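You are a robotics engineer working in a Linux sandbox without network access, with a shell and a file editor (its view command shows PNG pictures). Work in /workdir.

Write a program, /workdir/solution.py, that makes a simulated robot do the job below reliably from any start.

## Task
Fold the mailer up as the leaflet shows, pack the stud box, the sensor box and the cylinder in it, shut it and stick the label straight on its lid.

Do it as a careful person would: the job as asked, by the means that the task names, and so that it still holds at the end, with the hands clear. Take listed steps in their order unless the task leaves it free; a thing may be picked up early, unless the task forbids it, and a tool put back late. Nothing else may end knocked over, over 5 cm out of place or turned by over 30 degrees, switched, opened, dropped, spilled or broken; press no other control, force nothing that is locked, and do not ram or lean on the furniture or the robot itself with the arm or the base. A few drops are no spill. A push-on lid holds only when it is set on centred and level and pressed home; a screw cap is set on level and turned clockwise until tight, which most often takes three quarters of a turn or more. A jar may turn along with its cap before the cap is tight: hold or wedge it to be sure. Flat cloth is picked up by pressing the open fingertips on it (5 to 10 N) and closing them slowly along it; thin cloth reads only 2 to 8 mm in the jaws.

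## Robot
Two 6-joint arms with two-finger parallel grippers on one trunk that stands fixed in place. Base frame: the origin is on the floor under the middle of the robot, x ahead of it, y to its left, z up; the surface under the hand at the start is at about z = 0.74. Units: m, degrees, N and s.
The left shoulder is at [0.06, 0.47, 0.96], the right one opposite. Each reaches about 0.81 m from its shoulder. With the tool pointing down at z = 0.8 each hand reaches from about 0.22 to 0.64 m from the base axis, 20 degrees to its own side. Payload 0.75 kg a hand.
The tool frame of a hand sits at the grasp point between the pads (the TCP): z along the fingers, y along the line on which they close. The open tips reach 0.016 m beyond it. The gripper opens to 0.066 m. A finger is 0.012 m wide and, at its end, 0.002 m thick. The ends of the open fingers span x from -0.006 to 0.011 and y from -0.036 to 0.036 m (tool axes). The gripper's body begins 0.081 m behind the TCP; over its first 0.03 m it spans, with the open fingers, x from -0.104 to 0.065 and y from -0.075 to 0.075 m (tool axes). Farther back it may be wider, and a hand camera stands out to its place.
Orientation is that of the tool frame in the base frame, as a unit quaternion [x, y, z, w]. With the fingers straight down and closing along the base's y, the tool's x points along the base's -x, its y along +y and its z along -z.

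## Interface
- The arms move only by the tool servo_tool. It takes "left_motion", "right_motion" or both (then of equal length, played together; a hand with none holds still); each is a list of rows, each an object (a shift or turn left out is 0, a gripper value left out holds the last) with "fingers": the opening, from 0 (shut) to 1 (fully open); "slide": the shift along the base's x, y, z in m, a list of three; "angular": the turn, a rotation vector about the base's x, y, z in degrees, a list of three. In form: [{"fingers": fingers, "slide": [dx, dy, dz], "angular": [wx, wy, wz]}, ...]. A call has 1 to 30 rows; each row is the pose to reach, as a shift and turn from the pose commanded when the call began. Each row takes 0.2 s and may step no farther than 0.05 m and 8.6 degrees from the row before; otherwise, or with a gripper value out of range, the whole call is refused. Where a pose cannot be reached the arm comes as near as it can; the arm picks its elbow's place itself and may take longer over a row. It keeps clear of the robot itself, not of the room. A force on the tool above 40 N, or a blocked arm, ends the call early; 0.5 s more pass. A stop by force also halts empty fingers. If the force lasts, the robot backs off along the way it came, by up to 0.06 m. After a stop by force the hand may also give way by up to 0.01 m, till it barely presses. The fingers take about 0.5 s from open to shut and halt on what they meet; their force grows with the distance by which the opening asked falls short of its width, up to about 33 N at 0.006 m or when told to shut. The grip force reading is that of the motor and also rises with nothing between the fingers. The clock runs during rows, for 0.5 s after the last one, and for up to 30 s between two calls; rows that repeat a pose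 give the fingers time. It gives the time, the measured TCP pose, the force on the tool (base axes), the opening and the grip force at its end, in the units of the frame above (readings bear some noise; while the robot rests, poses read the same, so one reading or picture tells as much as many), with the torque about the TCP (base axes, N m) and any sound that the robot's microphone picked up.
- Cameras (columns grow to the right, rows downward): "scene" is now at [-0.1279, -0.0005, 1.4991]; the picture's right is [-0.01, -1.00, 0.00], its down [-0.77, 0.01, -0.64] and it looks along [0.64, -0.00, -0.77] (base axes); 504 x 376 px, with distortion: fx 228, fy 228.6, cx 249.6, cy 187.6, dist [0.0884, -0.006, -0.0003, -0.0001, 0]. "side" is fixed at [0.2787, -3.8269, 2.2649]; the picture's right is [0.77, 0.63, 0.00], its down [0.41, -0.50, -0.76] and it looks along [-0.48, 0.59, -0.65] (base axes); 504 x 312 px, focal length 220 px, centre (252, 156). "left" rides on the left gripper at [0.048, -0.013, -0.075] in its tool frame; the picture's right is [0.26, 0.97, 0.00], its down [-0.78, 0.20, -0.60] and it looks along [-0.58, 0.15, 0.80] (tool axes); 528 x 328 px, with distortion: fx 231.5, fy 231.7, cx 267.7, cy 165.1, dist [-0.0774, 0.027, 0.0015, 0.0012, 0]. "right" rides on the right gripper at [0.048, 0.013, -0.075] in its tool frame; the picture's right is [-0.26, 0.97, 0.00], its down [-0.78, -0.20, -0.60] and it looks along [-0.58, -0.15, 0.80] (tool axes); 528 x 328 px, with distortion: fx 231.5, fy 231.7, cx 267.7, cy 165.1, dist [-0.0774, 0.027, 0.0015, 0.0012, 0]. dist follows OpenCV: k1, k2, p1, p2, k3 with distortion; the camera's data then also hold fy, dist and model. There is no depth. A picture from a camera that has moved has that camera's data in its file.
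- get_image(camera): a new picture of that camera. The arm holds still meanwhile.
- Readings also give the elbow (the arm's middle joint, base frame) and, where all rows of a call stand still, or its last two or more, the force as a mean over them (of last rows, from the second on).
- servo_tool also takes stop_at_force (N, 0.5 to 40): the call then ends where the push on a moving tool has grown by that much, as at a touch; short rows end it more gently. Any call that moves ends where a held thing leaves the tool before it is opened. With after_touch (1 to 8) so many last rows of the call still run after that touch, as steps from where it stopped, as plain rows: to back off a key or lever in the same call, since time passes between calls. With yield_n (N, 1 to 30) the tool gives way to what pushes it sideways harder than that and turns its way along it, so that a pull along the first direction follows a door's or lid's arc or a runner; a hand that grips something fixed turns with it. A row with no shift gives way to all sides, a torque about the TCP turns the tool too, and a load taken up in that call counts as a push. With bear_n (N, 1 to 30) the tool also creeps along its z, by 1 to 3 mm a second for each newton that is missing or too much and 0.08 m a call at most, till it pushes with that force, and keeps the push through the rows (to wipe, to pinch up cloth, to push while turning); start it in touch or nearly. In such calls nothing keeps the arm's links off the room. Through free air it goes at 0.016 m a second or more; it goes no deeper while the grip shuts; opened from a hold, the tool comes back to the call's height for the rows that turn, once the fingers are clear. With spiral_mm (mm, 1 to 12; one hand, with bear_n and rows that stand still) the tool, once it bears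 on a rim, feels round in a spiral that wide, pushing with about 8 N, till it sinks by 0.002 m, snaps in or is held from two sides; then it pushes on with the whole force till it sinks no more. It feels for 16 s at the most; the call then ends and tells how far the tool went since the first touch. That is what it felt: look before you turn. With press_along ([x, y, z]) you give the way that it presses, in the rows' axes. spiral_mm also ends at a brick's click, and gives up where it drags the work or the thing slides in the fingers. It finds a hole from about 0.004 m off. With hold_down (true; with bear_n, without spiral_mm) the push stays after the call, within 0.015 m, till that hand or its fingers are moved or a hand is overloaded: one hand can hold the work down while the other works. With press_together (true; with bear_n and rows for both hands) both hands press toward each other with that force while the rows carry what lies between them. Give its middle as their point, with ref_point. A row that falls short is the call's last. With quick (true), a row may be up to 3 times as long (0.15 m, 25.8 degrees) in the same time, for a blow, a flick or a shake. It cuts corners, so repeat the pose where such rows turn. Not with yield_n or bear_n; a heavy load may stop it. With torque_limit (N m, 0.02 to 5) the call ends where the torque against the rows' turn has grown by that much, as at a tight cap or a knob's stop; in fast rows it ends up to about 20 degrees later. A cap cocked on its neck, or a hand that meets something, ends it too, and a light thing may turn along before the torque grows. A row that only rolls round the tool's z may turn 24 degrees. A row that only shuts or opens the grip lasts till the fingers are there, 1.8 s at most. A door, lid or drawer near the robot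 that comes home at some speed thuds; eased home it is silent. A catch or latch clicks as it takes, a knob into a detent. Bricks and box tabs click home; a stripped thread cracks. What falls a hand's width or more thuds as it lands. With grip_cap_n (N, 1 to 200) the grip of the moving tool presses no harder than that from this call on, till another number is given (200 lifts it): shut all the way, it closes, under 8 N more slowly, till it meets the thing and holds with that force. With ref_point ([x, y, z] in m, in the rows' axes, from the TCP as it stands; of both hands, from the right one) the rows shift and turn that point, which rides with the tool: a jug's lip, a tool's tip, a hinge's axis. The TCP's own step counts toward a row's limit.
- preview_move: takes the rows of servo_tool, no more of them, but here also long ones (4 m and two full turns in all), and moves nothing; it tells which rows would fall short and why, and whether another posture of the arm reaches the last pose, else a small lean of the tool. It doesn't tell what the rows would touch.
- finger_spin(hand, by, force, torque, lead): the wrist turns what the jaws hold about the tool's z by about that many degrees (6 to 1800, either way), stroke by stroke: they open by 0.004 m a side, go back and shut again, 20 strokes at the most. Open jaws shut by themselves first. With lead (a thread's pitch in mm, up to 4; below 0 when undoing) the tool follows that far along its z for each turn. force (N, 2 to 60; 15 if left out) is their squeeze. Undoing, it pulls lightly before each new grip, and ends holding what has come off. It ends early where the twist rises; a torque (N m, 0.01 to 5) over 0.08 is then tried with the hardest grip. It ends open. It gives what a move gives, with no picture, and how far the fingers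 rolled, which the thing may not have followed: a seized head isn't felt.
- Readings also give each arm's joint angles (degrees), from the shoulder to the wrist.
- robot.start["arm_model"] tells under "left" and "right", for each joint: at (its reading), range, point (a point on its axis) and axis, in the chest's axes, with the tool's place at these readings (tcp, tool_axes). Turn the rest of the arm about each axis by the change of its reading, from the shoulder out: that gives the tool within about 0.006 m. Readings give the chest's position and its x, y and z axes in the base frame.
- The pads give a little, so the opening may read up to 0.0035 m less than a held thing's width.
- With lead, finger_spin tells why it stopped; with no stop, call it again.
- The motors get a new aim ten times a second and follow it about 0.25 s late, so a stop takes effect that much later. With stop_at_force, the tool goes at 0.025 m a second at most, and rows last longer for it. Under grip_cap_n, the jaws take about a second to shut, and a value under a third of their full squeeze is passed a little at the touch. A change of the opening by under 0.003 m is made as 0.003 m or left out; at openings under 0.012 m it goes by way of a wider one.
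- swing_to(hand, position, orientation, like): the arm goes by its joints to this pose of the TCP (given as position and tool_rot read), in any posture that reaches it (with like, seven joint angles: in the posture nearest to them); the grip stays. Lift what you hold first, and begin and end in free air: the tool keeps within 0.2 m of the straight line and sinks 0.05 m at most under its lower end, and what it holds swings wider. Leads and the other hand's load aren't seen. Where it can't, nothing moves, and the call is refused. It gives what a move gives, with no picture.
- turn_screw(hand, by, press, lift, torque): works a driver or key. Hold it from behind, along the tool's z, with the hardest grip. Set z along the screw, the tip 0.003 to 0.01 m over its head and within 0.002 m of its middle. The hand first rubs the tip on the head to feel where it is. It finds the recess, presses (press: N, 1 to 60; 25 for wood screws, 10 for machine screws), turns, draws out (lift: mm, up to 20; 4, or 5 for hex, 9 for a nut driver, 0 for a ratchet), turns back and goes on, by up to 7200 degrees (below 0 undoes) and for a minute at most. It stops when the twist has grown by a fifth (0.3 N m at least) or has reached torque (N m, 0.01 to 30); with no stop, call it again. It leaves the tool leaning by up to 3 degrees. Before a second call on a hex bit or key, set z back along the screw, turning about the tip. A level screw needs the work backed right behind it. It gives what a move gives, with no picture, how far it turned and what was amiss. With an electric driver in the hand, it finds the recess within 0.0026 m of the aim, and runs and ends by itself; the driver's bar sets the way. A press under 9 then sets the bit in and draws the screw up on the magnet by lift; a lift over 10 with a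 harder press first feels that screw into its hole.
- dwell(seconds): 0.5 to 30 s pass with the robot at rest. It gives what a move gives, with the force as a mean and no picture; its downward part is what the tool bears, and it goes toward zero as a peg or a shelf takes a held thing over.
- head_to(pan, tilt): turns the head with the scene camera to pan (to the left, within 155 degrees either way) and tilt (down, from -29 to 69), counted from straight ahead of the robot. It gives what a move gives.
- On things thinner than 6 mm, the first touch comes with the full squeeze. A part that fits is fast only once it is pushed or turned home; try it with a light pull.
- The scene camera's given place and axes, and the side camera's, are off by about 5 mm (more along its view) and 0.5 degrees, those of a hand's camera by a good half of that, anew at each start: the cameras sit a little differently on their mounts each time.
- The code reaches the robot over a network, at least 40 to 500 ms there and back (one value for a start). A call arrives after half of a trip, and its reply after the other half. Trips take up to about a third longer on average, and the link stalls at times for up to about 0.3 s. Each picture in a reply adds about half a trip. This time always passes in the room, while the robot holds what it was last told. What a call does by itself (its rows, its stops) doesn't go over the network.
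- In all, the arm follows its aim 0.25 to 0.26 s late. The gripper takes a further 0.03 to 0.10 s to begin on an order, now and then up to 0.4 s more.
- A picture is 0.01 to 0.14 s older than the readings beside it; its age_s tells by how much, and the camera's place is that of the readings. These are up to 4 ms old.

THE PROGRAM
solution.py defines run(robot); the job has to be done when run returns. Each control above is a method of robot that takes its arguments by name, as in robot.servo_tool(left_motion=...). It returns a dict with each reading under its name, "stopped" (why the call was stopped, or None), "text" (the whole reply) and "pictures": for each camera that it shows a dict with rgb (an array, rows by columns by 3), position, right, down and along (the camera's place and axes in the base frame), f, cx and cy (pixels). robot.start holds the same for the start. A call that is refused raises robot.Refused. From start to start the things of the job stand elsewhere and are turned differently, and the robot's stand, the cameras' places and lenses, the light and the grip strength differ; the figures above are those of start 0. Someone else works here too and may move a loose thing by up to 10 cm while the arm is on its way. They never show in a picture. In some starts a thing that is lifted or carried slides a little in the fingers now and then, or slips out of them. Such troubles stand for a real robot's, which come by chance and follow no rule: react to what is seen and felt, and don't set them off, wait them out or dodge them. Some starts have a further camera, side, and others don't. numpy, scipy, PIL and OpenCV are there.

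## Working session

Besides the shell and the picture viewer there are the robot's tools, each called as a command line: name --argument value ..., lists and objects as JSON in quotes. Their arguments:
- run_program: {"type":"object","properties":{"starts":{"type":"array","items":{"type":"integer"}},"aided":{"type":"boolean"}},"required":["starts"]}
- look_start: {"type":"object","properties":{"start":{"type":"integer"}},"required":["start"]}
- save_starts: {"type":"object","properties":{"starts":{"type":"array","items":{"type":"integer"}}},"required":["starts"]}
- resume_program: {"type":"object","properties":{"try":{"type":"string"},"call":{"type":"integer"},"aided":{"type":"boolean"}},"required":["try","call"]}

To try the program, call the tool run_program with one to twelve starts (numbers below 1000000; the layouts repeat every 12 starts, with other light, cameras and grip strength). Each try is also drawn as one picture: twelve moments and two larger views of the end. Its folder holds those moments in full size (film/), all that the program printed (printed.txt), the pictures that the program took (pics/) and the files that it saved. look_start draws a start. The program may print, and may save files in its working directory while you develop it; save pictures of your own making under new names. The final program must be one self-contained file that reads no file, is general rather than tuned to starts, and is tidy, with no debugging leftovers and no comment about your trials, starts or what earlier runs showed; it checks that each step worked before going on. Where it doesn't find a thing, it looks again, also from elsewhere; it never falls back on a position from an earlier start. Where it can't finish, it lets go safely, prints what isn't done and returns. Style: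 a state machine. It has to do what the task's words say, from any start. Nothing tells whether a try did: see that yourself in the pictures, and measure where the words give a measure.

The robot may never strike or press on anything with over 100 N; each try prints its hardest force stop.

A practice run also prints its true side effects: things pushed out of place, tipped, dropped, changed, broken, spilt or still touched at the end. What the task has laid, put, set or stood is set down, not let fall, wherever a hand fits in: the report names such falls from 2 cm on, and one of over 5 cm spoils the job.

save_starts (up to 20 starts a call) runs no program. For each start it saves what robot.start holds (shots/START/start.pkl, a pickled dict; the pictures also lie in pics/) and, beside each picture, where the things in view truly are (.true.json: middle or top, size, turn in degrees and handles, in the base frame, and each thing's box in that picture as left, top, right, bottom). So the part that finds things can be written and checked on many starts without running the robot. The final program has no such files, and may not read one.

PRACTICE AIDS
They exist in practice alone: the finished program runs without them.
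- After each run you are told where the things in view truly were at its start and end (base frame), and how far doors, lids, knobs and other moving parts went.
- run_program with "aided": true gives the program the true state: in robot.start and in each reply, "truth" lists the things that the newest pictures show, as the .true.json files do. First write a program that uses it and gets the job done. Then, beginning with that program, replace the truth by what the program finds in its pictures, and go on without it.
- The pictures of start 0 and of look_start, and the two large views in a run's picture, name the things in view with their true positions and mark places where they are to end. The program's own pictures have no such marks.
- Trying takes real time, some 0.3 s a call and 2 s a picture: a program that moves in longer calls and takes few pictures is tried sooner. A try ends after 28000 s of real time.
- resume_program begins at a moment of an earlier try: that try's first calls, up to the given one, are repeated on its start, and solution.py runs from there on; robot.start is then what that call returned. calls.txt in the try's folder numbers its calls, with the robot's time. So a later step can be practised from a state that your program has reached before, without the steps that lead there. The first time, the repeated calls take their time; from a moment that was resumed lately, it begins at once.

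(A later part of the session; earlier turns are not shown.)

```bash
LABEL_GOAL = (0, -20)                         # where the leaflet shows the label's middle on the shut mailer
LABEL_GRIP = np.array([-26, 34, 0.0])         # where the fingertips take it, on the part that overhangs the feeder


class LabelGrasp:
    """A way to take the label from the hand's own side, with one finger over it and one under it."""

    def __init__(self, side, heading, pitch, flip):
        self.side, self.heading, self.pitch, self.flip = side, heading, pitch, flip
        self.point = LABEL_GRIP.copy()

    def step(self, height, pitch=None, back=0):
        """Point and tool axes in the label's frame."""
        along = rot('z', -self.heading) @ rot('y', self.pitch if pitch is None else pitch) @ [1, 0, 0]
        return self.point + [0, 0, height] - back * along, pointing(along, self.flip * np.cross(along, [0, 0, 1]))

    def taking(self):
        return [self.step(75, back=55), self.step(75), self.step(135)]

    def laying(self):
        return [self.step(LID_TOP + height, pitch, back) for height, pitch, back in
                ((80, 10, 0), (45, 8, -4), (32, 8, -4), (22, 10, -2), (13, 14, 0), (5, 24, 0), (16, 24, 27), (55, 24, 75))]


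def label_goal(mailer):
    return Place(*mailer.world([*LABEL_GOAL, 0])[:2], mailer.angle)


def choose_label_grasp(hands, bench):
    """The handiest way to take the label that also lets it be laid on the lid."""
    grasps = [LabelGrasp(*g) for g in itertools.product(SIDES, range(60, 111, 5), (22, 30, 38), (1, -1))]
    blocks, goal = bench.blocks(without=['label', *PANELS]), Thing(label_goal(bench.mailer.place))
    for grasp in sorted(grasps, key=lambda g: abs(g.heading - 75) + 2 * g.pitch + 30 * (g.side == 'left') - g.flip):
        hand = Hand(hands, bench, bench.label, grasp.side)
        poses = [hand.pose(*s) for s in grasp.taking()] + [hand.at(goal).pose(*s) for s in grasp.laying()[::2]]
        postures = [hand.arm.reach(*pose) for pose in poses]
        if all(q is not None and q[4] > np.radians(12) and abs(q[3]) < np.radians(160) and abs(q[5]) < np.radians(160)
               for q in postures) and gaps(*hand.arm.spheres(postures, 24 * MM), blocks).min() > -3 * MM:
            return grasp
    raise Trouble('there is no way to take the label')
E
cat > src/65_pack.py <<'E'


# ---------------------------------------------------------------- the things to pack

BERTHS = {'stud box': (-4, 0), 'sensor box': (52, -13), 'cylinder': (-56, 13)}     # Y in the mailer, and the hand's lean


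def outline(name, place):
    """Points round the rim of an item, on the bench."""
    length, width, _ = ITEMS[name]
    return place.world([[x * length / 2, y * width / 2, 0] for x in (-1, -0.5, 0, 0.5, 1) for y in (-1, 0, 1)])


def distance_to_blank(name, place, mailer):
    return min(-cv2.pointPolygonTest(BLANK, (float(x), float(y)), True) for x, y, _ in mailer.local(outline(name, place)))


def distance_to_items(bench, name, place):
    others = {n: b for n, b in bench.blocks().items() if n in ITEMS and n != name}
    points = outline(name, place) + [0, 0, 8 * MM]
    return gaps(points, np.zeros(len(points)), others).min() / MM if others else np.inf


def choose_item_grasp(hand, name):
    """The room (m) of the best way to take an item by its long sides; the point along it, and the tool axes."""
    place, blocks = hand.thing.place, hand.bench.blocks(without=[name, 'bench'])
    best = (-np.inf, None, None)
    for yaw, lean, x in itertools.product((0, 180), (0, -12, 12), (0, -12, 12)):
        axes = attitude(yaw, lean)
        postures = [hand.arm.reach(*hand.pose([x, 0, z], axes)) for z in (7, 80)]
        if all(q is not None and abs(q[5]) < np.radians(160) for q in postures):
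            room = gaps(*hand.arm.spheres(postures, (ITEMS[name][1] + 15) * MM), blocks)[:, 1:].min()
            handiness = abs(wrap(place.angle + yaw)) / 90 + abs(lean) / 4 + abs(x) / 3
            best = max(best, (min(room, 12 * MM) - handiness * 0.5 * MM, x, axes), key=lambda b: b[0])
    if best[1] is None:
        raise Trouble('the %s is out of reach' % name)
    return best


def cargo_spheres(name, x):
    length, width, _ = ITEMS[name]
    return np.array([(TIP[0] / MM - x + f * length / 2, y * (width / 2 - 8), 14, 12)
                     for f in (-0.85, -0.3, 0.3, 0.85) for y in (-1, 1)]) * MM
E
cat > src/90_job.py <<'E'


# ---------------------------------------------------------------- the job

WATCH = ([0, 225, 150], attitude(-90, 0, 15))     # from where a hand's camera sees the whole mailer
FLOOR_PIN = (0, 72, attitude(-90, 0, 28), 44)


class Job:
    """The state machine. Each state does one step, checks it, and gives the next state."""

    def __init__(self, robot):
        self.hands, self.bench = Hands(robot), Bench()
        self.eyes = Eyes(self.hands, self.bench)
        self.mailer, self.folds = self.bench.mailer, self.bench.folds
        self.left, self.right, self.both = (Hand(self.hands, self.bench, self.mailer, *sides)
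                                            for sides in (['left'], ['right'], SIDES))
        self.packed = []

    def look(self, hand=None, **expected):
        """Looks at the mailer, from the side if a hand is given. `expected` names the folds that have just changed."""
        parts = {name.replace('_', ' '): angle for name, angle in expected.items()}
        self.folds.update(parts)
        if hand:
            hand.travel(*WATCH)
        self.eyes.see_mailer(list(parts))

    def station(self, x, y):
        """A place for the mailer, moved left if the flat blank would meet the feeder there."""
        corners = self.bench.feeder.world([[x, y, 0] for x in (-38, FEEDER[0][1]) for y in FEEDER[1]])
        return Place(x, max(y, corners[:, 1].max() + 0.19 + y), 0)

    def drag(self, goal):
        """Slides the mailer to another place, with a fingertip on each flat side wall."""
        start = self.mailer.place
        way = np.array([goal.x - start.x, goal.y - start.y, goal.angle - start.angle])
        places = [start.shifted(*way * f) for f in np.linspace(0, 1, 7)]

        def pose(side, place, height):
            point = place.world([0, SIGN[side] * 130, height])
            R = attitude(-90 * SIGN[side], np.clip((0.30 - point[0]) * 250, 0, 22), 20 * SIGN[side])
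            return point - R @ TIP, R

        def move(legs, speed, loads=None):
            self.hands.play(self.hands.trace({s: [pose(s, *leg) for leg in legs] for s in SIDES}, speed)[0], loads=loads)

        for side in SIDES:
            self.both.travel_to(side, pose(side, start, 50), 0)
        move([(start, 12)], 0.1)
        self.both.settle()
        move([(start, CARD + 1)], 0.03)
        self.both.press([0, 1.5, -8])
        loads = {s: [self.hands[s].load + 3.5 * unit(pose(s, goal, 0)[0] - pose(s, start, 0)[0])] * 8 for s in SIDES}
        move([(place, CARD + 1) for place in places], 0.06, loads)
        self.both.let_go([0, 0, 50])
        self.mailer.place = goal

    def take_item(self, name):
        """Grips an item on the bench. Gives the hand in the item's frame, and the point and tool axes of the grip."""
        thing, width = self.bench.items[name], ITEMS[name][1]
        hand = self.left.at(thing)
        for _ in range(4):
            _, x, axes = choose_item_grasp(hand, name)
            hand.travel([x, 0, 75], axes, 66)
            before = thing.place
            self.eyes.see_item(name, hand.side)
            if np.linalg.norm(thing.place.origin - before.origin) > 20 * MM or abs(thing.place.angle - before.angle) > 15:
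                continue
            hand.go(([x, 0, 30], axes), opening=width + 15)
            hand.settle()
            hand.go(([x, 0, 6.5], axes), speed=50)
            hand.grip(0, cap=15, rows=5)
            if abs(hand.opening() + 1 - width) < 5:
                hand.arm.cargo = cargo_spheres(name, x * axes[0, 0])
                return hand, x, axes
            hand.grip(66)
            hand.shift([0, 0, 70])
        raise Trouble('the %s could not be gripped' % name)

    def release_item(self, hand, name, gap):
        hand.grip(ITEMS[name][1] + gap)
        hand.arm.cargo = np.zeros((0, 4))
        hand.back_off(85)

    # ------------------------------------------------------------ states

    def survey(self):
        for side in SIDES:
            self.both.travel_to(side, rest_pose(side), 66)
        self.eyes.see_bench()
        for side in SIDES:
            for pose in survey_poses(side, self.mailer.place):
                self.both.travel_to(side, pose)
                self.eyes.sight(side)
            self.both.travel_to(side, rest_pose(side))
        self.eyes.calibrate()
        return 'make room'

    def make_room(self):
        """Sets aside the items that lie where the mailer is to be folded."""
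        stations = [self.station(x, 0.06) for x in (0.30, 0.385)]

        def room(name, place):
            return min(distance_to_blank(name, place, station) for station in stations)

        crowding = [name for name, thing in self.bench.items.items() if room(name, thing.place) < 42]
        if not crowding:
            return 'square up'
        name = max(crowding, key=lambda n: choose_item_grasp(self.left.at(self.bench.items[n]), n)[0])
        hand, x, axes = self.take_item(name)
        now = hand.thing.place
        spots = [Place(x, y, now.angle + turn) for x in np.arange(0.28, 0.59, 0.02) for y in np.arange(0.32, 0.52, 0.02)
                 for turn in (0, wrap(-now.angle, 180), wrap(90 - now.angle, 180))]
        for spot in sorted(spots, key=lambda s: np.linalg.norm(s.origin - now.origin) + abs(s.angle - now.angle) * MM):
            there = hand.at(Thing(spot))
            q = hand.arm.reach(*there.pose([x, 0, 7], axes))
            if (min(room(name, spot), distance_to_blank(name, spot, self.mailer.place) + 30) > 55 and q is not None
                    and abs(q[5] - hand.arm.goal[5]) < 2 and distance_to_items(self.bench, name, spot) > 35
                    and gaps(*hand.arm.spheres(q, 66 * MM), self.bench.blocks([name, 'bench', *PANELS])).min() > 8 * MM):
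                break
        else:
            raise Trouble('there is no room for the %s' % name)
        hand.go(([x, 0, 34], axes), carrying=True)
        there.go(([x, 0, 34], axes), ([x, 0, 16], axes), carrying=True)
        there.settle()
        there.go(([x, 0, 7], axes), speed=40)
        self.release_item(there, name, 15)
        hand.thing.place = spot
        self.eyes.see_item(name, hand.side)
        return 'make room'

    def square_up(self):
        goal = self.station(0.30, 0.06)
        self.look(self.both)
        place = self.mailer.place
        if max(abs(place.x - goal.x), abs(place.y - goal.y)) < 14 * MM and abs(place.angle) < 4:
            return 'back wall'
        self.drag(goal)
        return 'square up'

    def back_wall(self):
        holder = (-15, -50, attitude(-90, -12, 22), 0)
        self.right.travel([*holder[:2], 50], *holder[2:])
        self.right.pin(*holder, load=[2, -1, -13])
        self.look()
        for _ in range(4):
            if self.folds['lid'] > 17:
                break
            lift_lid(self.left)
            self.look(self.left, lid=27)
        else:
            raise Trouble('the lid could not be lifted')
        pinch_lid(self.left, self.folds['lid'])
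        if self.left.opening() < 1:
            raise Trouble('the lid could not be gripped')
        raise_back_wall(self.left)
        self.right.let_go([0, 0, 15], [-15, 160, 66])
        crease_back_wall(self.left)
        self.look(self.both, back=73, lid=-48, left_back_ear=-12, right_back_ear=-12)
        if self.folds['back'] < 60 or self.folds['lid'] > -25:
            raise Trouble('the back wall does not stand')
        return 'move up'

    def move_up(self):
        goal = self.station(0.388, 0.06)
        place = self.mailer.place
        if max(abs(place.x - goal.x), abs(place.y - goal.y) / 2) < 8 * MM and abs(place.angle) < 5:
            return 'front wall'
        self.drag(goal)
        self.look(self.both)
        return 'move up'

    def front_wall(self):
        holder = (9, 72, attitude(-66, 4, 35), 0)
        self.right.travel([*holder[:2], 50], *holder[2:])
        self.right.pin(*holder, load=[-3, 0, -14])
        self.look()
        for _ in range(4):
            if self.folds['front'] > 17:
                break
            lift_front_wall(self.left)
            self.look(front=30)
        else:
            raise Trouble('the front wall could not be lifted')
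        push_front_wall(self.left, (85, 35), (72, 10), (55, 13))
        push_front_wall(self.left, *[(55, a) for a in range(20, 130, 12)], push=2.5)
        self.right.let_go([0, 0, 15], [0, 75, 66])
        push_front_wall(self.left, (55, 138), (55, 146), (55, 152), push=14)
        self.hands.dwell(10)
        push_front_wall(self.left, (55, 140), (55, 120), (58, 90), (62, 60), (85, 60), (110, 70))
        self.look(self.both, front=87, left_front_ear=-12, right_front_ear=-12)
        if self.folds['front'] < 72:
            raise Trouble('the front wall does not stand')
        return 'left side'

    def fold_ears(self, hand, pushed):
        for end in ('back', 'front'):
            name = '%s %s ear' % (hand.side, end)
            for _ in range(3):
                if self.folds[name] > 60:
                    break
                fold_ear(hand, end, self.folds[end], self.folds[end] + np.array(pushed[end]))
                self.look(hand, **{name: 82, end: self.folds[end]})
            else:
                raise Trouble('the %s does not stay in' % name)

    def crease_side(self, hand):
        outer, top, inner = (hand.side + ' ' + part for part in ('outer', 'top', 'inner'))
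        for _ in range(4):
            if self.folds[top] + self.folds[inner] > 22:
                break
            lift_inner_wall(hand)
            self.look(hand, **{top: 18, inner: 14})
        else:
            raise Trouble('the %s inner wall could not be lifted' % hand.side)
        pinch_inner_wall(hand, self.folds[top] + self.folds[inner])
        if hand.opening() < 1:
            raise Trouble('the %s inner wall could not be gripped' % hand.side)
        crease_side_wall(hand)
        self.look(hand, **{outer: 45, top: 35, inner: 15})

    def lock_side(self, hand):
        clicks = self.hands.clicks
        roll_side_wall(hand)
        squeeze_side_wall(hand)
        for _ in range(4):
            wipe_side_wall(hand)
            if self.hands.clicks >= clicks + 2:
                break
        seat_side_wall(hand)
        self.look(hand, **{hand.side + ' ' + part: 90 for part in ('outer', 'top', 'inner', 'front ear', 'back ear')})
        if self.hands.clicks < clicks + 2:
            raise Trouble('the %s wall did not lock' % hand.side)

    def left_side(self):
        self.right.travel([*FLOOR_PIN[:2], 80], *FLOOR_PIN[2:])
        self.right.pin(*FLOOR_PIN)
        self.look()
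        self.fold_ears(self.left, {'back': (7, 13), 'front': (-10, -4)})
        self.crease_side(self.left)
        return 'left lock'

    def left_lock(self):
        self.right.let_go([0, 20, 80])
        self.look(back=self.folds['back'])
        back = self.folds['back']
        self.right.travel(*at_back_wall(back + 2, 85), 34)
        self.right.go(at_back_wall(back + 2, 50))
        self.right.settle()
        self.right.go(at_back_wall(back), speed=60)
        self.right.grip(0, rows=4)
        if self.right.opening() < 1:
            raise Trouble('the back wall could not be gripped')
        self.right.go(at_back_wall(80), at_back_wall(90), speed=40)
        self.look(back=90)
        nudge_front_wall(self.left)
        self.look(self.left, front=87)
        self.lock_side(self.left)
        self.right.grip(30)
        self.right.back_off(85)
        self.look(self.right, back=90, front=90)
        return 'right side'

    def right_side(self):
        hold_side_wall(self.left)
        if self.left.opening() < 4:
            raise Trouble('the left wall could not be gripped')
        self.mailer.place = self.station(0.355, 0.11)
        self.left.go(([0, 95, 37], astride()), speed=60)
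        self.left.go(([0, 95, 35], astride()), speed=30, load=[0, 0, -3])
        self.look(self.right)
        self.fold_ears(self.right, {'back': (0, 0), 'front': (0, 0)})
        self.crease_side(self.right)
        return 'right lock'

    def right_lock(self):
        self.lock_side(self.right)
        self.mailer.place = Place(0.36, 0.07, 0)
        self.left.go(([0, 95, 37], astride()), speed=60)
        self.left.relax()
        self.left.grip(30)
        self.left.back_off(80)
        self.look(self.both, lid=self.folds['lid'])
        return 'pack'

    def pack(self):
        name = next((name for name in ITEMS if name not in self.packed), None)
        if name is None:
            return 'flap'
        hand, x, axes = self.take_item(name)
        hand.go(([x, 0, 60], axes), carrying=True)
        hand.thing.place = None
        (y, lean), width = BERTHS[name], ITEMS[name][1]
        pitch = np.degrees(np.arcsin(-axes[0, 2]))
        held = np.sign(axes[0, 0] * DOWN[0, 0])
        axes, x = attitude(0, held * pitch, lean), 4 + held * x
        self.left.travel([x - 10, y + 85 * np.tan(np.radians(lean)), 105], axes, carrying=True)
        self.left.go(([x, y, 80], axes), ([x, y, 30], axes), carrying=True)
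        self.left.settle()
        self.left.go(([x, y, 9 + width / 2 * np.sin(np.radians(abs(lean)))], axes), speed=40)
        self.release_item(self.left, name, 7)
        self.eyes.see_packed(name)
        self.packed.append(name)
        return 'pack'

    def flap(self):
        self.look(self.both, lid=self.folds['lid'])
        fold_flap(self.left, self.folds['lid'])
        self.look(self.both, flap=72, lid=self.folds['lid'])
        if self.folds['flap'] < 55:
            raise Trouble('the flap does not stay bent')
        return 'wings'

    def wings(self):
        bend_wings(self.both, self.folds['lid'])
        self.look(self.both, left_wing=42, right_wing=42, lid=self.folds['lid'])
        squeeze_wings(self.both, self.folds['lid'])
        self.look(self.both, left_wing=93, right_wing=93, lid=self.folds['lid'])
        if min(self.folds['left wing'], self.folds['right wing']) < 85:
            raise Trouble('the wings do not stay upright')
        return 'shut'

    def shut(self):
        swing_lid(self.left, self.folds['lid'])
        self.folds.update(lid=71, flap=112)
        point, axes = on_lid_top(70)
        self.right.travel(point + [0, 35, 45], axes, 0)
        self.right.go((point, axes), speed=50)
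        self.left.grip(self.left.opening() + 16)
        self.left.shift(-100 * self.left.axes()[:, 2] + [-10, 0, 15])
        self.right.go(*[on_lid_top(lid) for lid in (76, 82, 87, 91)], speed=30)
        self.right.press([0, 0, -10])
        self.right.let_go([0, 0, 60])
        self.look(self.both, lid=90, flap=90)
        if self.folds['lid'] < 86:
            raise Trouble('the lid does not stay shut')
        return 'label'

    def label(self):
        for side in SIDES:
            self.both.travel_to(side, rest_pose(side), 66)
        self.eyes.see_label()
        grasp = choose_label_grasp(self.hands, self.bench)
        hand = Hand(self.hands, self.bench, self.bench.label, grasp.side)
        helper = self.left if grasp.side == 'right' else self.right
        near, grip, lifted = grasp.taking()
        hand.travel(*near, 26)
        self.eyes.see_label(grasp.side)
        hand.go(grasp.step(75, back=30))
        hand.settle()
        hand.go(grip, speed=50)
        hand.grip(0, rows=5)
        hand.go(lifted, speed=30)
        self.eyes.see_held_label(grasp)
        self.bench.label.place = None
        hand = hand.at(Thing(label_goal(self.mailer.place)))
        above, *down, out, away = grasp.laying()
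        hand.travel(*above)
        hand.go(down[0])
        hand.settle()
        hand.go(*down[1:], speed=25)
        presser, axes = helper.at(hand.thing), attitude(-90, 0, 20)
        presser.travel([0, 30, LID_TOP + 50], axes, 50)
        self.dab(presser, axes, (0, 20))
        hand.grip(6)
        hand.go(out, speed=25)
        hand.go(away)
        presser.let_go([0, 0, 15])
        hand.travel_to(hand.side, rest_pose(hand.side))
        for y in (0, 38, -20, -38):
            self.dab(presser, axes, (0, y))
            presser.let_go([0, 0, 15])
        self.look(self.both, lid=90)
        return 'finish'

    def dab(self, hand, axes, spot):
        hand.go(([*spot, LID_TOP + 14], axes))
        hand.settle()
        hand.go(([*spot, LID_TOP + 2], axes), speed=30)
        hand.press([0, 0, -5])

    def finish(self):
        for side in SIDES:
            self.both.travel_to(side, rest_pose(side))
        return 'done'

    def work(self, state='survey'):
        while state != 'done':
            state = getattr(self, state.replace(' ', '_'))()
E
cat > dev/harness.py <<'E'


# ================= development harness
import pickle, os, time, traceback
np.set_printoptions(precision=1, suppress=True, linewidth=200)
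TRUE={'back wall':'back','front wall':'front','lid':'lid','tuck flap':'flap','outer wall':'outer','wall top':'top','inner wall':'inner','lid wing':'wing'}
def short(n): return ''.join(w[0] for w in n.split()).capitalize() if ' ' in n else n[:2]
LOG=[None]
def log(*a):
    if LOG[0] is None: LOG[0]=open('log.txt','w')
    print(*a,file=LOG[0],flush=True)
class Spy:
    def __init__(s,robot,n=0): s.r=robot; s.start=robot.start; s.Refused=robot.Refused; s.n=n; s.truth={}; s.fresh={}; s.note(robot.start); s.t=0
    def note(s,r):
        if 'truth' in r:
            s.fresh={t['name']:t for t in r['truth']}; s.truth.update(s.fresh)
        s.t=r.get('time_s',getattr(s,'t',0))
    def __getattr__(s,k):
        f=getattr(s.r,k)
        def g(**kw):
            s.n+=1; r=f(**kw); s.note(r)
            if 'text' in r:
                for l in r['text'].split('\n'):
                    if not l.startswith(('left_','right_','chest','head','time','taken','truth')) and 'allow a turn' not in l: log('   [%d] %s'%(s.n,l[:170]))
            return r
        return g
def tplace(t,turn=0): return Place(t['centre'][0],t['centre'][1],wrap(t['yaw']+turn))
def tfolds(truth):
    o={}
    for n,t in truth.items():
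        if 'now' in t and n.startswith('mailer '):
            n=n[7:]; p=''
            if n.startswith(('left','right')): p,n=n.split(' ',1); p+=' '
            o[p+TRUE.get(n,n)]=t['now']
    return o
LAST={}
def tell(job,tag=''):
    H=job.hands; spy=H.robot; place=job.mailer.place; s=''
    if place is None: return log(spy.n,tag)
    m=spy.fresh.get('mailer')
    if m: s='m(%.0f,%.0f,%.0f,a%.0f,t%.0f)'%(*place.local(m['centre']),wrap(m['yaw']+90-place.angle),m['tilt'])
    f=tfolds(spy.truth); ch={k:v for k,v in f.items() if abs(v-LAST.get(k,0))>=2}; LAST.update(ch)
    log('%d %s'%(spy.n,tag),s,' '.join('%s=%.0f'%(short(k),v) for k,v in sorted(ch.items())),'|',
          ' '.join('%s(%.0f,%.0f,%.0f)e(%.0f,%.0f,%.0f)f(%.0f,%.0f,%.0f)w%.0f'%(h[0],*place.local(H[h].tip()),*(H[h].miss()@place.R*1000),*(H[h].force@place.R),H[h].width*1000) for h in MOVED))
MOVED=[]
def dump(job,tag,views,extra=None):
    b=job.bench; spy=job.hands.robot
    P=lambda p:p and (p.x,p.y,p.angle)
    pickle.dump(dict(tag=tag,n=spy.n,views=views,truth=dict(spy.truth),mailer=P(b.mailer.place),folds=dict(b.folds),label=P(b.label.place),
        items={k:P(v.place) for k,v in b.items.items()},arms={h:(a.q,a.cal,a.width,a.load) for h,a in job.hands.arms.items()},extra=extra),open('see_%04d.pkl'%spy.n,'wb'))
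def raw(job,camera):
    p=job.hands.robot.get_image(camera=camera)['pictures'][camera]
    return (camera,{k:(np.asarray(v,np.uint8) if k=='rgb' else v) for k,v in p.items()},list(job.hands.robot.fresh))
class TrueEyes:
    """stands in for Eyes: takes the same pictures, but answers from the truth"""
    job=None
    def __init__(s,hands,bench): s.hands,s.bench=hands,bench; s.S=[]
    def things(s):
        t=s.hands.robot.truth
        for n in ITEMS:
            if n in t and n not in s.job.packed: s.bench.items[n].place=s.near(tplace(t[n]),s.bench.items[n].place)
    def near(s,p,old):
        a=old.angle if old else 0; return Place(p.x,p.y,a+wrap(p.angle-a,180))
    def see_bench(s):
        v=raw(s.job,'scene'); dump(s.job,'bench',[v]); t=s.hands.robot.truth
        s.bench.mailer.place=find_blank(View(v[1])); s.things(); s.bench.feeder=s.bench.label.place=tplace(t['label'],90)
    def sight(s,side):
        v=raw(s.job,side); dump(s.job,'sight',[v]); s.S.append((View(v[1],s.hands[side]),0))
    def calibrate(s):
        p=s.bench.mailer.place; out=calibrate(s.hands.arms,s.S,[p],[p]); s.S=[]; s.bench.mailer.place=out[0][0]; s.things()
        log('cal',p,out,tplace(s.hands.robot.truth['mailer'],90))
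    def see_mailer(s,parts):
        V=[raw(s.job,c) for c in ('left','right','scene')]; dump(s.job,'mailer',V,parts); tell(s.job,'SEE '+','.join(map(short,parts)))
        t=s.hands.robot.truth; s.bench.mailer.place=tplace(t['mailer'],90); seen=set(sum([v[2] for v in V],[]))
        s.bench.folds.update(tfolds({k:v for k,v in t.items() if k in seen}))
        miss=[p for p in parts if p not in tfolds({k:v for k,v in t.items() if k in seen})]
        if miss: log('    not in truth:',miss)
    def see_item(s,name,side):
        V=[raw(s.job,side)]; dump(s.job,'item',V,name); s.things(); log('   item',name,s.bench.items[name].place,name in V[0][2])
    def see_packed(s,name):
        V=[raw(s.job,'left')]; dump(s.job,'packed',V,name); t=s.hands.robot.truth[name]
        log('   packed',name,s.bench.mailer.place.local(t['centre']),wrap(t['yaw']-s.bench.mailer.place.angle,180),t['tilt'],name in V[0][2])
    def see_label(s,side=None):
        V=[raw(s.job,c) for c in ([side] if side else [])+['scene']]; dump(s.job,'label',V,side)
        s.bench.feeder=s.bench.label.place=tplace(s.hands.robot.truth['label'],90); log('   label',s.bench.label.place)
    def see_held_label(s,grasp):
        V=[raw(s.job,c) for c in (grasp.side,'scene')]; dump(s.job,'held',V,vars(grasp)); t=s.hands.robot.truth['label']
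        log('   held',vars(grasp),s.bench.label.place.local(t['centre']),t['yaw']+90-s.bench.label.place.angle,t['tilt'])
def freeze(o):
    if isinstance(o,(Place,Thing,Arm,Bench,LabelGrasp)): return ('@',type(o).__name__,freeze(vars(o)))
    if isinstance(o,dict): return {k:freeze(v) for k,v in o.items()}
    if isinstance(o,list): return [freeze(v) for v in o]
    return o
def thaw(o):
    if isinstance(o,tuple) and len(o)==3 and isinstance(o[0],str) and o[0]=='@':
        x=object.__new__(globals()[o[1]]); vars(x).update(thaw(o[2])); return x
    if isinstance(o,dict): return {k:thaw(v) for k,v in o.items()}
    if isinstance(o,list): return [thaw(v) for v in o]
    return o
def save(job,state):
    keep={k:v for k,v in vars(job).items() if k not in('hands','bench','eyes','mailer','folds','left','right','both')}
    eyes={k:v for k,v in vars(job.eyes).items() if k not in('hands','bench','S','sightings')}
    pickle.dump(freeze(dict(state=state,n=job.hands.robot.n,arms=job.hands.arms,bench=job.bench,keep=keep,eyes=eyes,clicks=job.hands.clicks,truth=job.hands.robot.truth,sig=sig(job.hands.reply))),open('ck_%04d.pkl'%job.hands.robot.n,'wb'))
def sig(r): return tuple(r['left_position'])+tuple(r['right_position'])
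def make(robot,eyes):
    """a job, from the checkpoint that matches the moment if there is one"""
    import glob
    global Eyes
    if eyes: Eyes=eyes
    job=Job(Spy(robot)); state='survey'; TrueEyes.job=job
    if robot.start.get('time_s',1)>0.5 and RESUME:
        for f in glob.glob('/workdir/runs/%s*/ck_%04d.pkl'%RESUME):
            d=thaw(pickle.load(open(f,'rb'))); state=d['state']; job.hands.robot.n=d['n']; job.hands.clicks=d['clicks']
            job.hands.robot.truth={**d['truth'],**job.hands.robot.truth}
            for h in SIDES: vars(job.hands[h]).update(vars(d['arms'][h]))
            b=d['bench']; job.mailer.place=b.mailer.place; job.folds.update(b.folds)
            vars(job.bench).update({k:v for k,v in vars(b).items() if k not in('mailer','folds')}); vars(job).update(d['keep']); vars(job.eyes).update(d['eyes'])
    play=Hands.play
    def played(self,plans,*a,**k):
        MOVED[:]=list(plans); who=[f.name for f in traceback.extract_stack()[:-1] if f.name not in('play','played','stay','<lambda>','go','move','shift')][-2:]
        w=''
        if job.mailer.place:
            B=job.bench.blocks(['bench','label',*PANELS])
            for h,plan in plans.items():
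                g=gaps(*self[h].spheres(plan,self[h].width),B).min((0,1))
                w+=''.join(' !%s:%s %.0f'%(h[0],n,x*1000) for n,x in zip(B,g) if x<-.004 and not (n in ITEMS and ('item' in ''.join(who) or 'room' in ''.join(who) or 'pack' in ''.join(who))))
        try: play(self,plans,*a,**k)
        finally: tell(job,'.'.join(who)+w)
    Hands.play=played
    return job,state
RESUME=None
def drive(job,state,stop='done'):
    path=[]; t0=time.time()
    try:
        while state not in('done',stop):
            save(job,state); log('=== %s call %d t=%.0f'%(state,job.hands.robot.n,job.hands.robot.t)); path.append('%s@%d'%(state,job.hands.robot.n))
            if len(path)>40: raise Trouble('loop')
            state=getattr(job,state.replace(' ','_'))()
        save(job,state); path.append('%s@%d'%(state,job.hands.robot.n))
    except Exception as e:
        log(traceback.format_exc()); path.append('FAIL@%d %r'%(job.hands.robot.n,e))
        for c in ('scene','left','right'): job.hands.robot.get_image(camera=c)
    print(' '.join(path[-4:]),'t=%.0f real=%.0f'%(job.hands.robot.t,time.time()-t0))
E
cat > dev/a1.py <<'E'
def run(robot):
    drive(*make(robot,TrueEyes),stop='left side')
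E
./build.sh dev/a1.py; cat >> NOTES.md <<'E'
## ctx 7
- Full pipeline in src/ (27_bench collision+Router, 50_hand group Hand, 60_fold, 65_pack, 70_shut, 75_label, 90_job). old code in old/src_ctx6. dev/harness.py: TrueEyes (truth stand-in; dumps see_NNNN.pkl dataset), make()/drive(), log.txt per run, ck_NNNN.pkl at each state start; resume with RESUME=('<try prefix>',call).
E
```

```text
(no output)
```

run_program --starts '[0,4,8,11]' --aided true

```text
start 0: the program ran to its end; ended at 99 s after 54 calls; force stops 0; side effects: sensor pack is still touched; picture: runs/070_start0/film.png
truly, at the start (base frame, m): mailer middle [0.329, 0.059, 0.741], turned -108.0 degrees; stud box middle [0.405, 0.331, 0.749], turned 165.0 degrees; mailer inside top [0.333, 0.058, 0.743], turned -108.0 degrees; sensor box middle [0.588, 0.24, 0.748], turned -63.0 degrees; cylinder middle [0.439, 0.439, 0.748], turned 104.0 degrees; label middle [0.444, -0.253, 0.815], turned -125.0 degrees; mailer back wall middle [0.413, 0.032, 0.741], turned to -0.0 degrees (shut 90.0, open 0.0); mailer right back ear middle [0.374, -0.082, 0.741], turned to 0.0 degrees (shut 90.0, open 0.0); mailer right outer wall middle [0.289, -0.064, 0.741], turned to -0.0 degrees (shut 90.0, open 0.0); mailer left inner wall middle [0.391, 0.249, 0.741], turned to 0.0 degrees (shut 90.0, open 0.0); mailer left wall top middle [0.38, 0.216, 0.741], turned to 0.0 degrees (shut 90.0, open 0.0); mailer right wall top middle [0.278, -0.098, 0.741], turned to 0.0 degrees (shut 90.0, open 0.0); mailer left outer wall middle [0.369, 0.183, 0.741], turned to -0.0 degrees (shut 90.0, open 0.0); mailer lid middle [0.495, 0.005, 0.741], turned to -0.0 degrees (shut 90.0, open 0.0); mailer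 front wall middle [0.246, 0.086, 0.741], turned to 0.0 degrees (shut 90.0, open 0.0); mailer left front ear middle [0.284, 0.2, 0.741], turned to -0.0 degrees (shut 90.0, open 0.0)
truly, at the end (base frame, m): mailer middle [0.329, 0.059, 0.741], turned -108.0 degrees; stud box middle [0.344, 0.396, 0.749], turned 165.0 degrees; mailer inside top [0.333, 0.058, 0.743], turned -108.0 degrees; sensor box middle [0.576, 0.307, 0.748], turned -63.0 degrees; cylinder middle [0.439, 0.439, 0.748], turned 104.0 degrees; label middle [0.444, -0.253, 0.815], turned -125.0 degrees; mailer left inner wall middle [0.391, 0.249, 0.741], turned to 0.0 degrees (shut 90.0, open 0.0); mailer left lid wing middle [0.529, 0.11, 0.741], turned to 0.0 degrees (shut 90.0, open 0.0); mailer left back ear middle [0.449, 0.146, 0.741], turned to 0.0 degrees (shut 90.0, open 0.0); mailer left wall top middle [0.38, 0.216, 0.741], turned to 0.0 degrees (shut 90.0, open 0.0); mailer left outer wall middle [0.369, 0.183, 0.741], turned to -0.0 degrees (shut 90.0, open 0.0); mailer left front ear middle [0.284, 0.2, 0.741], turned to -0.0 degrees (shut 90.0, open 0.0); mailer lid middle [0.495, 0.005, 0.741], turned to -0.0 degrees (shut 90.0, open 0.0); mailer back wall middle [0.413, 0.032, 0.741], turned to -0.0 degrees (shut 90.0, open 0.0); label feeder middle [0.48, -0.279, 0.777], turned -125.0 degrees; mailer tuck flap middle [0.574, -0.021, 0.741], turned to -0.0 degrees (shut 90.0, open 0.0)
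truly, parts that move: mailer back wall turns from 90 (shut) to 0 (open) degrees: -0 at the start, -0 to -0 on the way, -0 at the end; mailer right back ear turns from 90 (shut) to 0 (open) degrees: 0 at the start, 0 to 0 on the way, 0 at the end; mailer right outer wall turns from 90 (shut) to 0 (open) degrees: -0 at the start, -0 to -0 on the way, -0 at the end; mailer left inner wall turns from 90 (shut) to 0 (open) degrees: 0 at the start, 0 to 0 on the way, 0 at the end; mailer left wall top turns from 90 (shut) to 0 (open) degrees: 0 at the start, 0 to 0 on the way, 0 at the end; mailer right wall top turns from 90 (shut) to 0 (open) degrees: 0 at the start, 0 to 0 on the way, 0 at the end; mailer left outer wall turns from 90 (shut) to 0 (open) degrees: -0 at the start, -0 to -0 on the way, -0 at the end; mailer lid turns from 90 (shut) to 0 (open) degrees: -0 at the start, -0 to -0 on the way, -0 at the end
survey@0 make room@25 make room@41 FAIL@51 Trouble('a move was cut short (stopped in row 6 (left hand): the held thing left the tool; the commanded pose is now the measured one)') t=97 real=104

start 4: the program ran to its end; ended at 278 s after 188 calls; force stops 0; side effects: spares box is still touched; picture: runs/070_start4/film.png
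truly, at the start (base frame, m): mailer middle [0.293, 0.146, 0.741], turned -59.0 degrees; stud box middle [0.257, 0.369, 0.749], turned -54.0 degrees; mailer inside top [0.296, 0.148, 0.743], turned -59.0 degrees; sensor box middle [0.321, 0.484, 0.748], turned 52.0 degrees; cylinder middle [0.541, 0.376, 0.748], turned -81.0 degrees; label middle [0.262, -0.262, 0.815], turned -103.0 degrees; mailer right front ear middle [0.28, -0.001, 0.741], turned to -0.0 degrees (shut 90.0, open 0.0); mailer right outer wall middle [0.359, 0.034, 0.741], turned to -0.0 degrees (shut 90.0, open 0.0); mailer right wall top middle [0.377, 0.004, 0.741], turned to 0.0 degrees (shut 90.0, open 0.0); mailer front wall middle [0.217, 0.101, 0.741], turned to 0.0 degrees (shut 90.0, open 0.0); mailer right inner wall middle [0.395, -0.025, 0.741], turned to 0.0 degrees (shut 90.0, open 0.0); mailer right back ear middle [0.428, 0.087, 0.741], turned to 0.0 degrees (shut 90.0, open 0.0); mailer back wall middle [0.368, 0.191, 0.741], turned to -0.0 degrees (shut 90.0, open 0.0); mailer left outer wall middle [0.226, 0.258, 0.741], turned to -0.0 degrees (shut 90.0, open 0.0); mailer right lid wing middle [0.499, 0.141, 0.741], turned to 0.0 degrees (shut 90.0, open 0.0); mailer left lid wing middle [0.386, 0.33, 0.741], turned to 0.0 degrees (shut 90.0, open 0.0)
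truly, at the end (base frame, m): mailer middle [0.388, 0.059, 0.741], turned -91.0 degrees; stud box middle [0.416, 0.438, 0.749], turned -53.0 degrees; mailer inside top [0.392, 0.059, 0.743], turned -91.0 degrees; sensor box middle [0.321, 0.484, 0.748], turned 52.0 degrees; cylinder middle [0.541, 0.376, 0.748], turned -81.0 degrees; label middle [0.262, -0.262, 0.815], turned -103.0 degrees; mailer right outer wall middle [0.385, -0.071, 0.741], turned to 0.0 degrees (shut 90.0, open 0.0); mailer right back ear middle [0.456, -0.061, 0.769], turned to -17.5 degrees (shut 90.0, open 0.0); mailer right wall top middle [0.384, -0.106, 0.742], turned to 0.4 degrees (shut 90.0, open 0.0); mailer back wall middle [0.452, 0.058, 0.772], turned to 75.7 degrees (shut 90.0, open 0.0); mailer front wall middle [0.3, 0.061, 0.742], turned to 0.2 degrees (shut 90.0, open 0.0); mailer right front ear middle [0.298, -0.059, 0.742], turned to 0.0 degrees (shut 90.0, open 0.0); mailer right inner wall middle [0.383, -0.14, 0.742], turned to -0.0 degrees (shut 90.0, open 0.0); mailer right lid wing middle [0.506, -0.054, 0.828], turned to 0.0 degrees (shut 90.0, open 0.0); mailer lid middle [0.509, 0.056, 0.827], turned to -48.9 degrees (shut 90.0, open 0.0); mailer left front ear middle [0.304, 0.181, 0.742], turned to 0.1 degrees (shut 90.0, open 0.0)
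truly, parts that move: mailer right front ear turns from 90 (shut) to 0 (open) degrees: -0 at the start, -0 to -0 on the way, 0 at the end; mailer right outer wall turns from 90 (shut) to 0 (open) degrees: -0 at the start, -0 to -0 on the way, 0 at the end; mailer right wall top turns from 90 (shut) to 0 (open) degrees: 0 at the start, 0 to 0.4 on the way, 0.4 at the end; mailer front wall turns from 90 (shut) to 0 (open) degrees: 0 at the start, 0 to 0.6 on the way, 0.2 at the end; mailer right inner wall turns from 90 (shut) to 0 (open) degrees: 0 at the start, 0 to 0 on the way, -0 at the end; mailer right back ear turns from 90 (shut) to 0 (open) degrees: 0 at the start, -38.3 to 0 on the way, -17.5 at the end; mailer back wall turns from 90 (shut) to 0 (open) degrees: -0 at the start, -0 to 150.9 on the way, 75.7 at the end; mailer left outer wall turns from 90 (shut) to 0 (open) degrees: -0 at the start, -0 to -0 on the way, -0 at the end
move up@117 move up@133 front wall@133 FAIL@185 Trouble('the front wall could not be lifted') t=277 real=396

start 8: the program ran to its end; ended at 279 s after 189 calls; force stops 0; side effects: spares box is still touched; picture: runs/070_start8/film.png
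truly, at the start (base frame, m): mailer middle [0.322, 0.077, 0.741], turned -45.0 degrees; stud box middle [0.286, 0.408, 0.749], turned -96.0 degrees; mailer inside top [0.324, 0.079, 0.743], turned -45.0 degrees; sensor box middle [0.374, 0.439, 0.748], turned 115.0 degrees; cylinder middle [0.496, 0.471, 0.748], turned -9.0 degrees; label middle [0.491, -0.303, 0.815], turned -74.0 degrees; mailer front wall middle [0.26, 0.014, 0.741], turned to 0.0 degrees (shut 90.0, open 0.0); mailer right front ear middle [0.346, -0.069, 0.741], turned to -0.0 degrees (shut 90.0, open 0.0); mailer right outer wall middle [0.414, -0.015, 0.741], turned to -0.0 degrees (shut 90.0, open 0.0); mailer right wall top middle [0.439, -0.039, 0.741], turned to 0.0 degrees (shut 90.0, open 0.0); mailer back wall middle [0.384, 0.139, 0.741], turned to -0.0 degrees (shut 90.0, open 0.0); mailer left outer wall middle [0.229, 0.168, 0.741], turned to -0.0 degrees (shut 90.0, open 0.0); mailer right back ear middle [0.468, 0.054, 0.741], turned to 0.0 degrees (shut 90.0, open 0.0); mailer right inner wall middle [0.463, -0.063, 0.741], turned to 0.0 degrees (shut 90.0, open 0.0); mailer left back ear middle [0.297, 0.223, 0.741], turned to 0.0 degrees (shut 90.0, open 0.0); mailer left lid wing middle [0.366, 0.278, 0.741], turned to 0.0 degrees (shut 90.0, open 0.0)
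truly, at the end (base frame, m): mailer middle [0.39, 0.066, 0.741], turned -90.0 degrees; stud box middle [0.286, 0.408, 0.749], turned -96.0 degrees; sensor box middle [0.374, 0.439, 0.748], turned 115.0 degrees; label middle [0.491, -0.303, 0.815], turned -74.0 degrees; mailer right outer wall middle [0.389, -0.064, 0.741], turned to 0.0 degrees (shut 90.0, open 0.0); mailer right back ear middle [0.46, -0.053, 0.769], turned to -19.4 degrees (shut 90.0, open 0.0); mailer right wall top middle [0.388, -0.098, 0.742], turned to 0.5 degrees (shut 90.0, open 0.0); mailer back wall middle [0.453, 0.066, 0.772], turned to 76.5 degrees (shut 90.0, open 0.0); mailer front wall middle [0.302, 0.067, 0.742], turned to 0.0 degrees (shut 90.0, open 0.0); mailer right front ear middle [0.302, -0.053, 0.742], turned to 0.0 degrees (shut 90.0, open 0.0); mailer right inner wall middle [0.388, -0.133, 0.742], turned to -0.0 degrees (shut 90.0, open 0.0); mailer right lid wing middle [0.51, -0.045, 0.827], turned to 0.0 degrees (shut 90.0, open 0.0); mailer lid middle [0.51, 0.066, 0.827], turned to -50.1 degrees (shut 90.0, open 0.0); mailer left front ear middle [0.304, 0.187, 0.742], turned to 0.0 degrees (shut 90.0, open 0.0); mailer left outer wall middle [0.39, 0.196, 0.742], turned to 0.1 degrees (shut 90.0, open 0.0); mailer tuck flap middle [0.584, 0.065, 0.864], turned to -0.0 degrees (shut 90.0, open 0.0)
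truly, parts that move: mailer front wall turns from 90 (shut) to 0 (open) degrees: 0 at the start, 0 to 0.4 on the way, 0 at the end; mailer right front ear turns from 90 (shut) to 0 (open) degrees: -0 at the start, -0 to 0.1 on the way, 0 at the end; mailer right outer wall turns from 90 (shut) to 0 (open) degrees: -0 at the start, -0 to -0 on the way, 0 at the end; mailer right wall top turns from 90 (shut) to 0 (open) degrees: 0 at the start, 0 to 0.5 on the way, 0.5 at the end; mailer back wall turns from 90 (shut) to 0 (open) degrees: -0 at the start, -0 to 133.2 on the way, 76.5 at the end; mailer left outer wall turns from 90 (shut) to 0 (open) degrees: -0 at the start, -0 to 0.1 on the way, 0.1 at the end; mailer right back ear turns from 90 (shut) to 0 (open) degrees: 0 at the start, -42.5 to 0.1 on the way, -19.4 at the end; mailer right inner wall turns from 90 (shut) to 0 (open) degrees: 0 at the start, 0 to 0 on the way, -0 at the end
move up@119 move up@134 front wall@134 FAIL@186 Trouble('the front wall could not be lifted') t=278 real=407

start 11: the program ran to its end; ended at 243 s after 166 calls; force stops 0; side effects: spares box is still touched; picture: runs/070_start11/film.png
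truly, at the start (base frame, m): mailer middle [0.307, 0.045, 0.741], turned -88.0 degrees; stud box middle [0.276, 0.355, 0.749], turned -68.0 degrees; mailer inside top [0.311, 0.045, 0.743], turned -88.0 degrees; sensor box middle [0.373, 0.356, 0.748], turned -68.0 degrees; cylinder middle [0.478, 0.301, 0.748], turned -88.0 degrees; label middle [0.282, -0.276, 0.815], turned -82.0 degrees; mailer left inner wall middle [0.302, 0.244, 0.741], turned to 0.0 degrees (shut 90.0, open 0.0); mailer right outer wall middle [0.311, -0.085, 0.741], turned to -0.0 degrees (shut 90.0, open 0.0); mailer left lid wing middle [0.479, 0.16, 0.741], turned to 0.0 degrees (shut 90.0, open 0.0); mailer right front ear middle [0.224, -0.078, 0.741], turned to -0.0 degrees (shut 90.0, open 0.0); mailer left back ear middle [0.391, 0.167, 0.741], turned to 0.0 degrees (shut 90.0, open 0.0); mailer right wall top middle [0.312, -0.12, 0.741], turned to 0.0 degrees (shut 90.0, open 0.0); mailer left wall top middle [0.303, 0.209, 0.741], turned to 0.0 degrees (shut 90.0, open 0.0); mailer front wall middle [0.22, 0.042, 0.741], turned to 0.0 degrees (shut 90.0, open 0.0); mailer right back ear middle [0.397, -0.073, 0.741], turned to 0.0 degrees (shut 90.0, open 0.0); mailer right inner wall middle [0.313, -0.154, 0.741], turned to 0.0 degrees (shut 90.0, open 0.0)
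truly, at the end (base frame, m): mailer middle [0.382, 0.058, 0.741], turned -90.0 degrees; stud box middle [0.283, 0.46, 0.749], turned -68.0 degrees; mailer inside top [0.386, 0.058, 0.743], turned -90.0 degrees; sensor box middle [0.381, 0.398, 0.748], turned -90.0 degrees; cylinder middle [0.52, 0.319, 0.748], turned -88.0 degrees; label middle [0.282, -0.276, 0.815], turned -82.0 degrees; mailer right outer wall middle [0.383, -0.072, 0.741], turned to 0.0 degrees (shut 90.0, open 0.0); mailer front wall middle [0.294, 0.058, 0.742], turned to 0.4 degrees (shut 90.0, open 0.0); mailer right back ear middle [0.453, -0.06, 0.769], turned to -14.8 degrees (shut 90.0, open 0.0); mailer right front ear middle [0.296, -0.062, 0.742], turned to 0.0 degrees (shut 90.0, open 0.0); mailer right wall top middle [0.383, -0.106, 0.742], turned to 0.5 degrees (shut 90.0, open 0.0); mailer back wall middle [0.446, 0.059, 0.772], turned to 75.4 degrees (shut 90.0, open 0.0); mailer right inner wall middle [0.383, -0.141, 0.742], turned to -0.0 degrees (shut 90.0, open 0.0); mailer right lid wing middle [0.504, -0.051, 0.827], turned to 0.0 degrees (shut 90.0, open 0.0); mailer lid middle [0.503, 0.059, 0.827], turned to -48.5 degrees (shut 90.0, open 0.0); mailer left front ear middle [0.294, 0.178, 0.742], turned to 0.0 degrees (shut 90.0, open 0.0)
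truly, parts that move: mailer left inner wall turns from 90 (shut) to 0 (open) degrees: 0 at the start, 0 to 0 on the way, -0 at the end; mailer right outer wall turns from 90 (shut) to 0 (open) degrees: -0 at the start, -0 to 0.1 on the way, 0 at the end; mailer left lid wing turns from 90 (shut) to 0 (open) degrees: 0 at the start, -1.9 to 7.1 on the way, -0.7 at the end; mailer right front ear turns from 90 (shut) to 0 (open) degrees: -0 at the start, -0 to -0 on the way, 0 at the end; mailer left back ear turns from 90 (shut) to 0 (open) degrees: 0 at the start, -32.2 to 0 on the way, -14.8 at the end; mailer right wall top turns from 90 (shut) to 0 (open) degrees: 0 at the start, 0 to 0.5 on the way, 0.5 at the end; mailer left wall top turns from 90 (shut) to 0 (open) degrees: 0 at the start, 0 to 0.5 on the way, 0.5 at the end; mailer front wall turns from 90 (shut) to 0 (open) degrees: 0 at the start, 0 to 0.5 on the way, 0.4 at the end
move up@133 move up@149 front wall@149 FAIL@163 Trouble('a move was cut short (out of reach)') t=243 real=325
```

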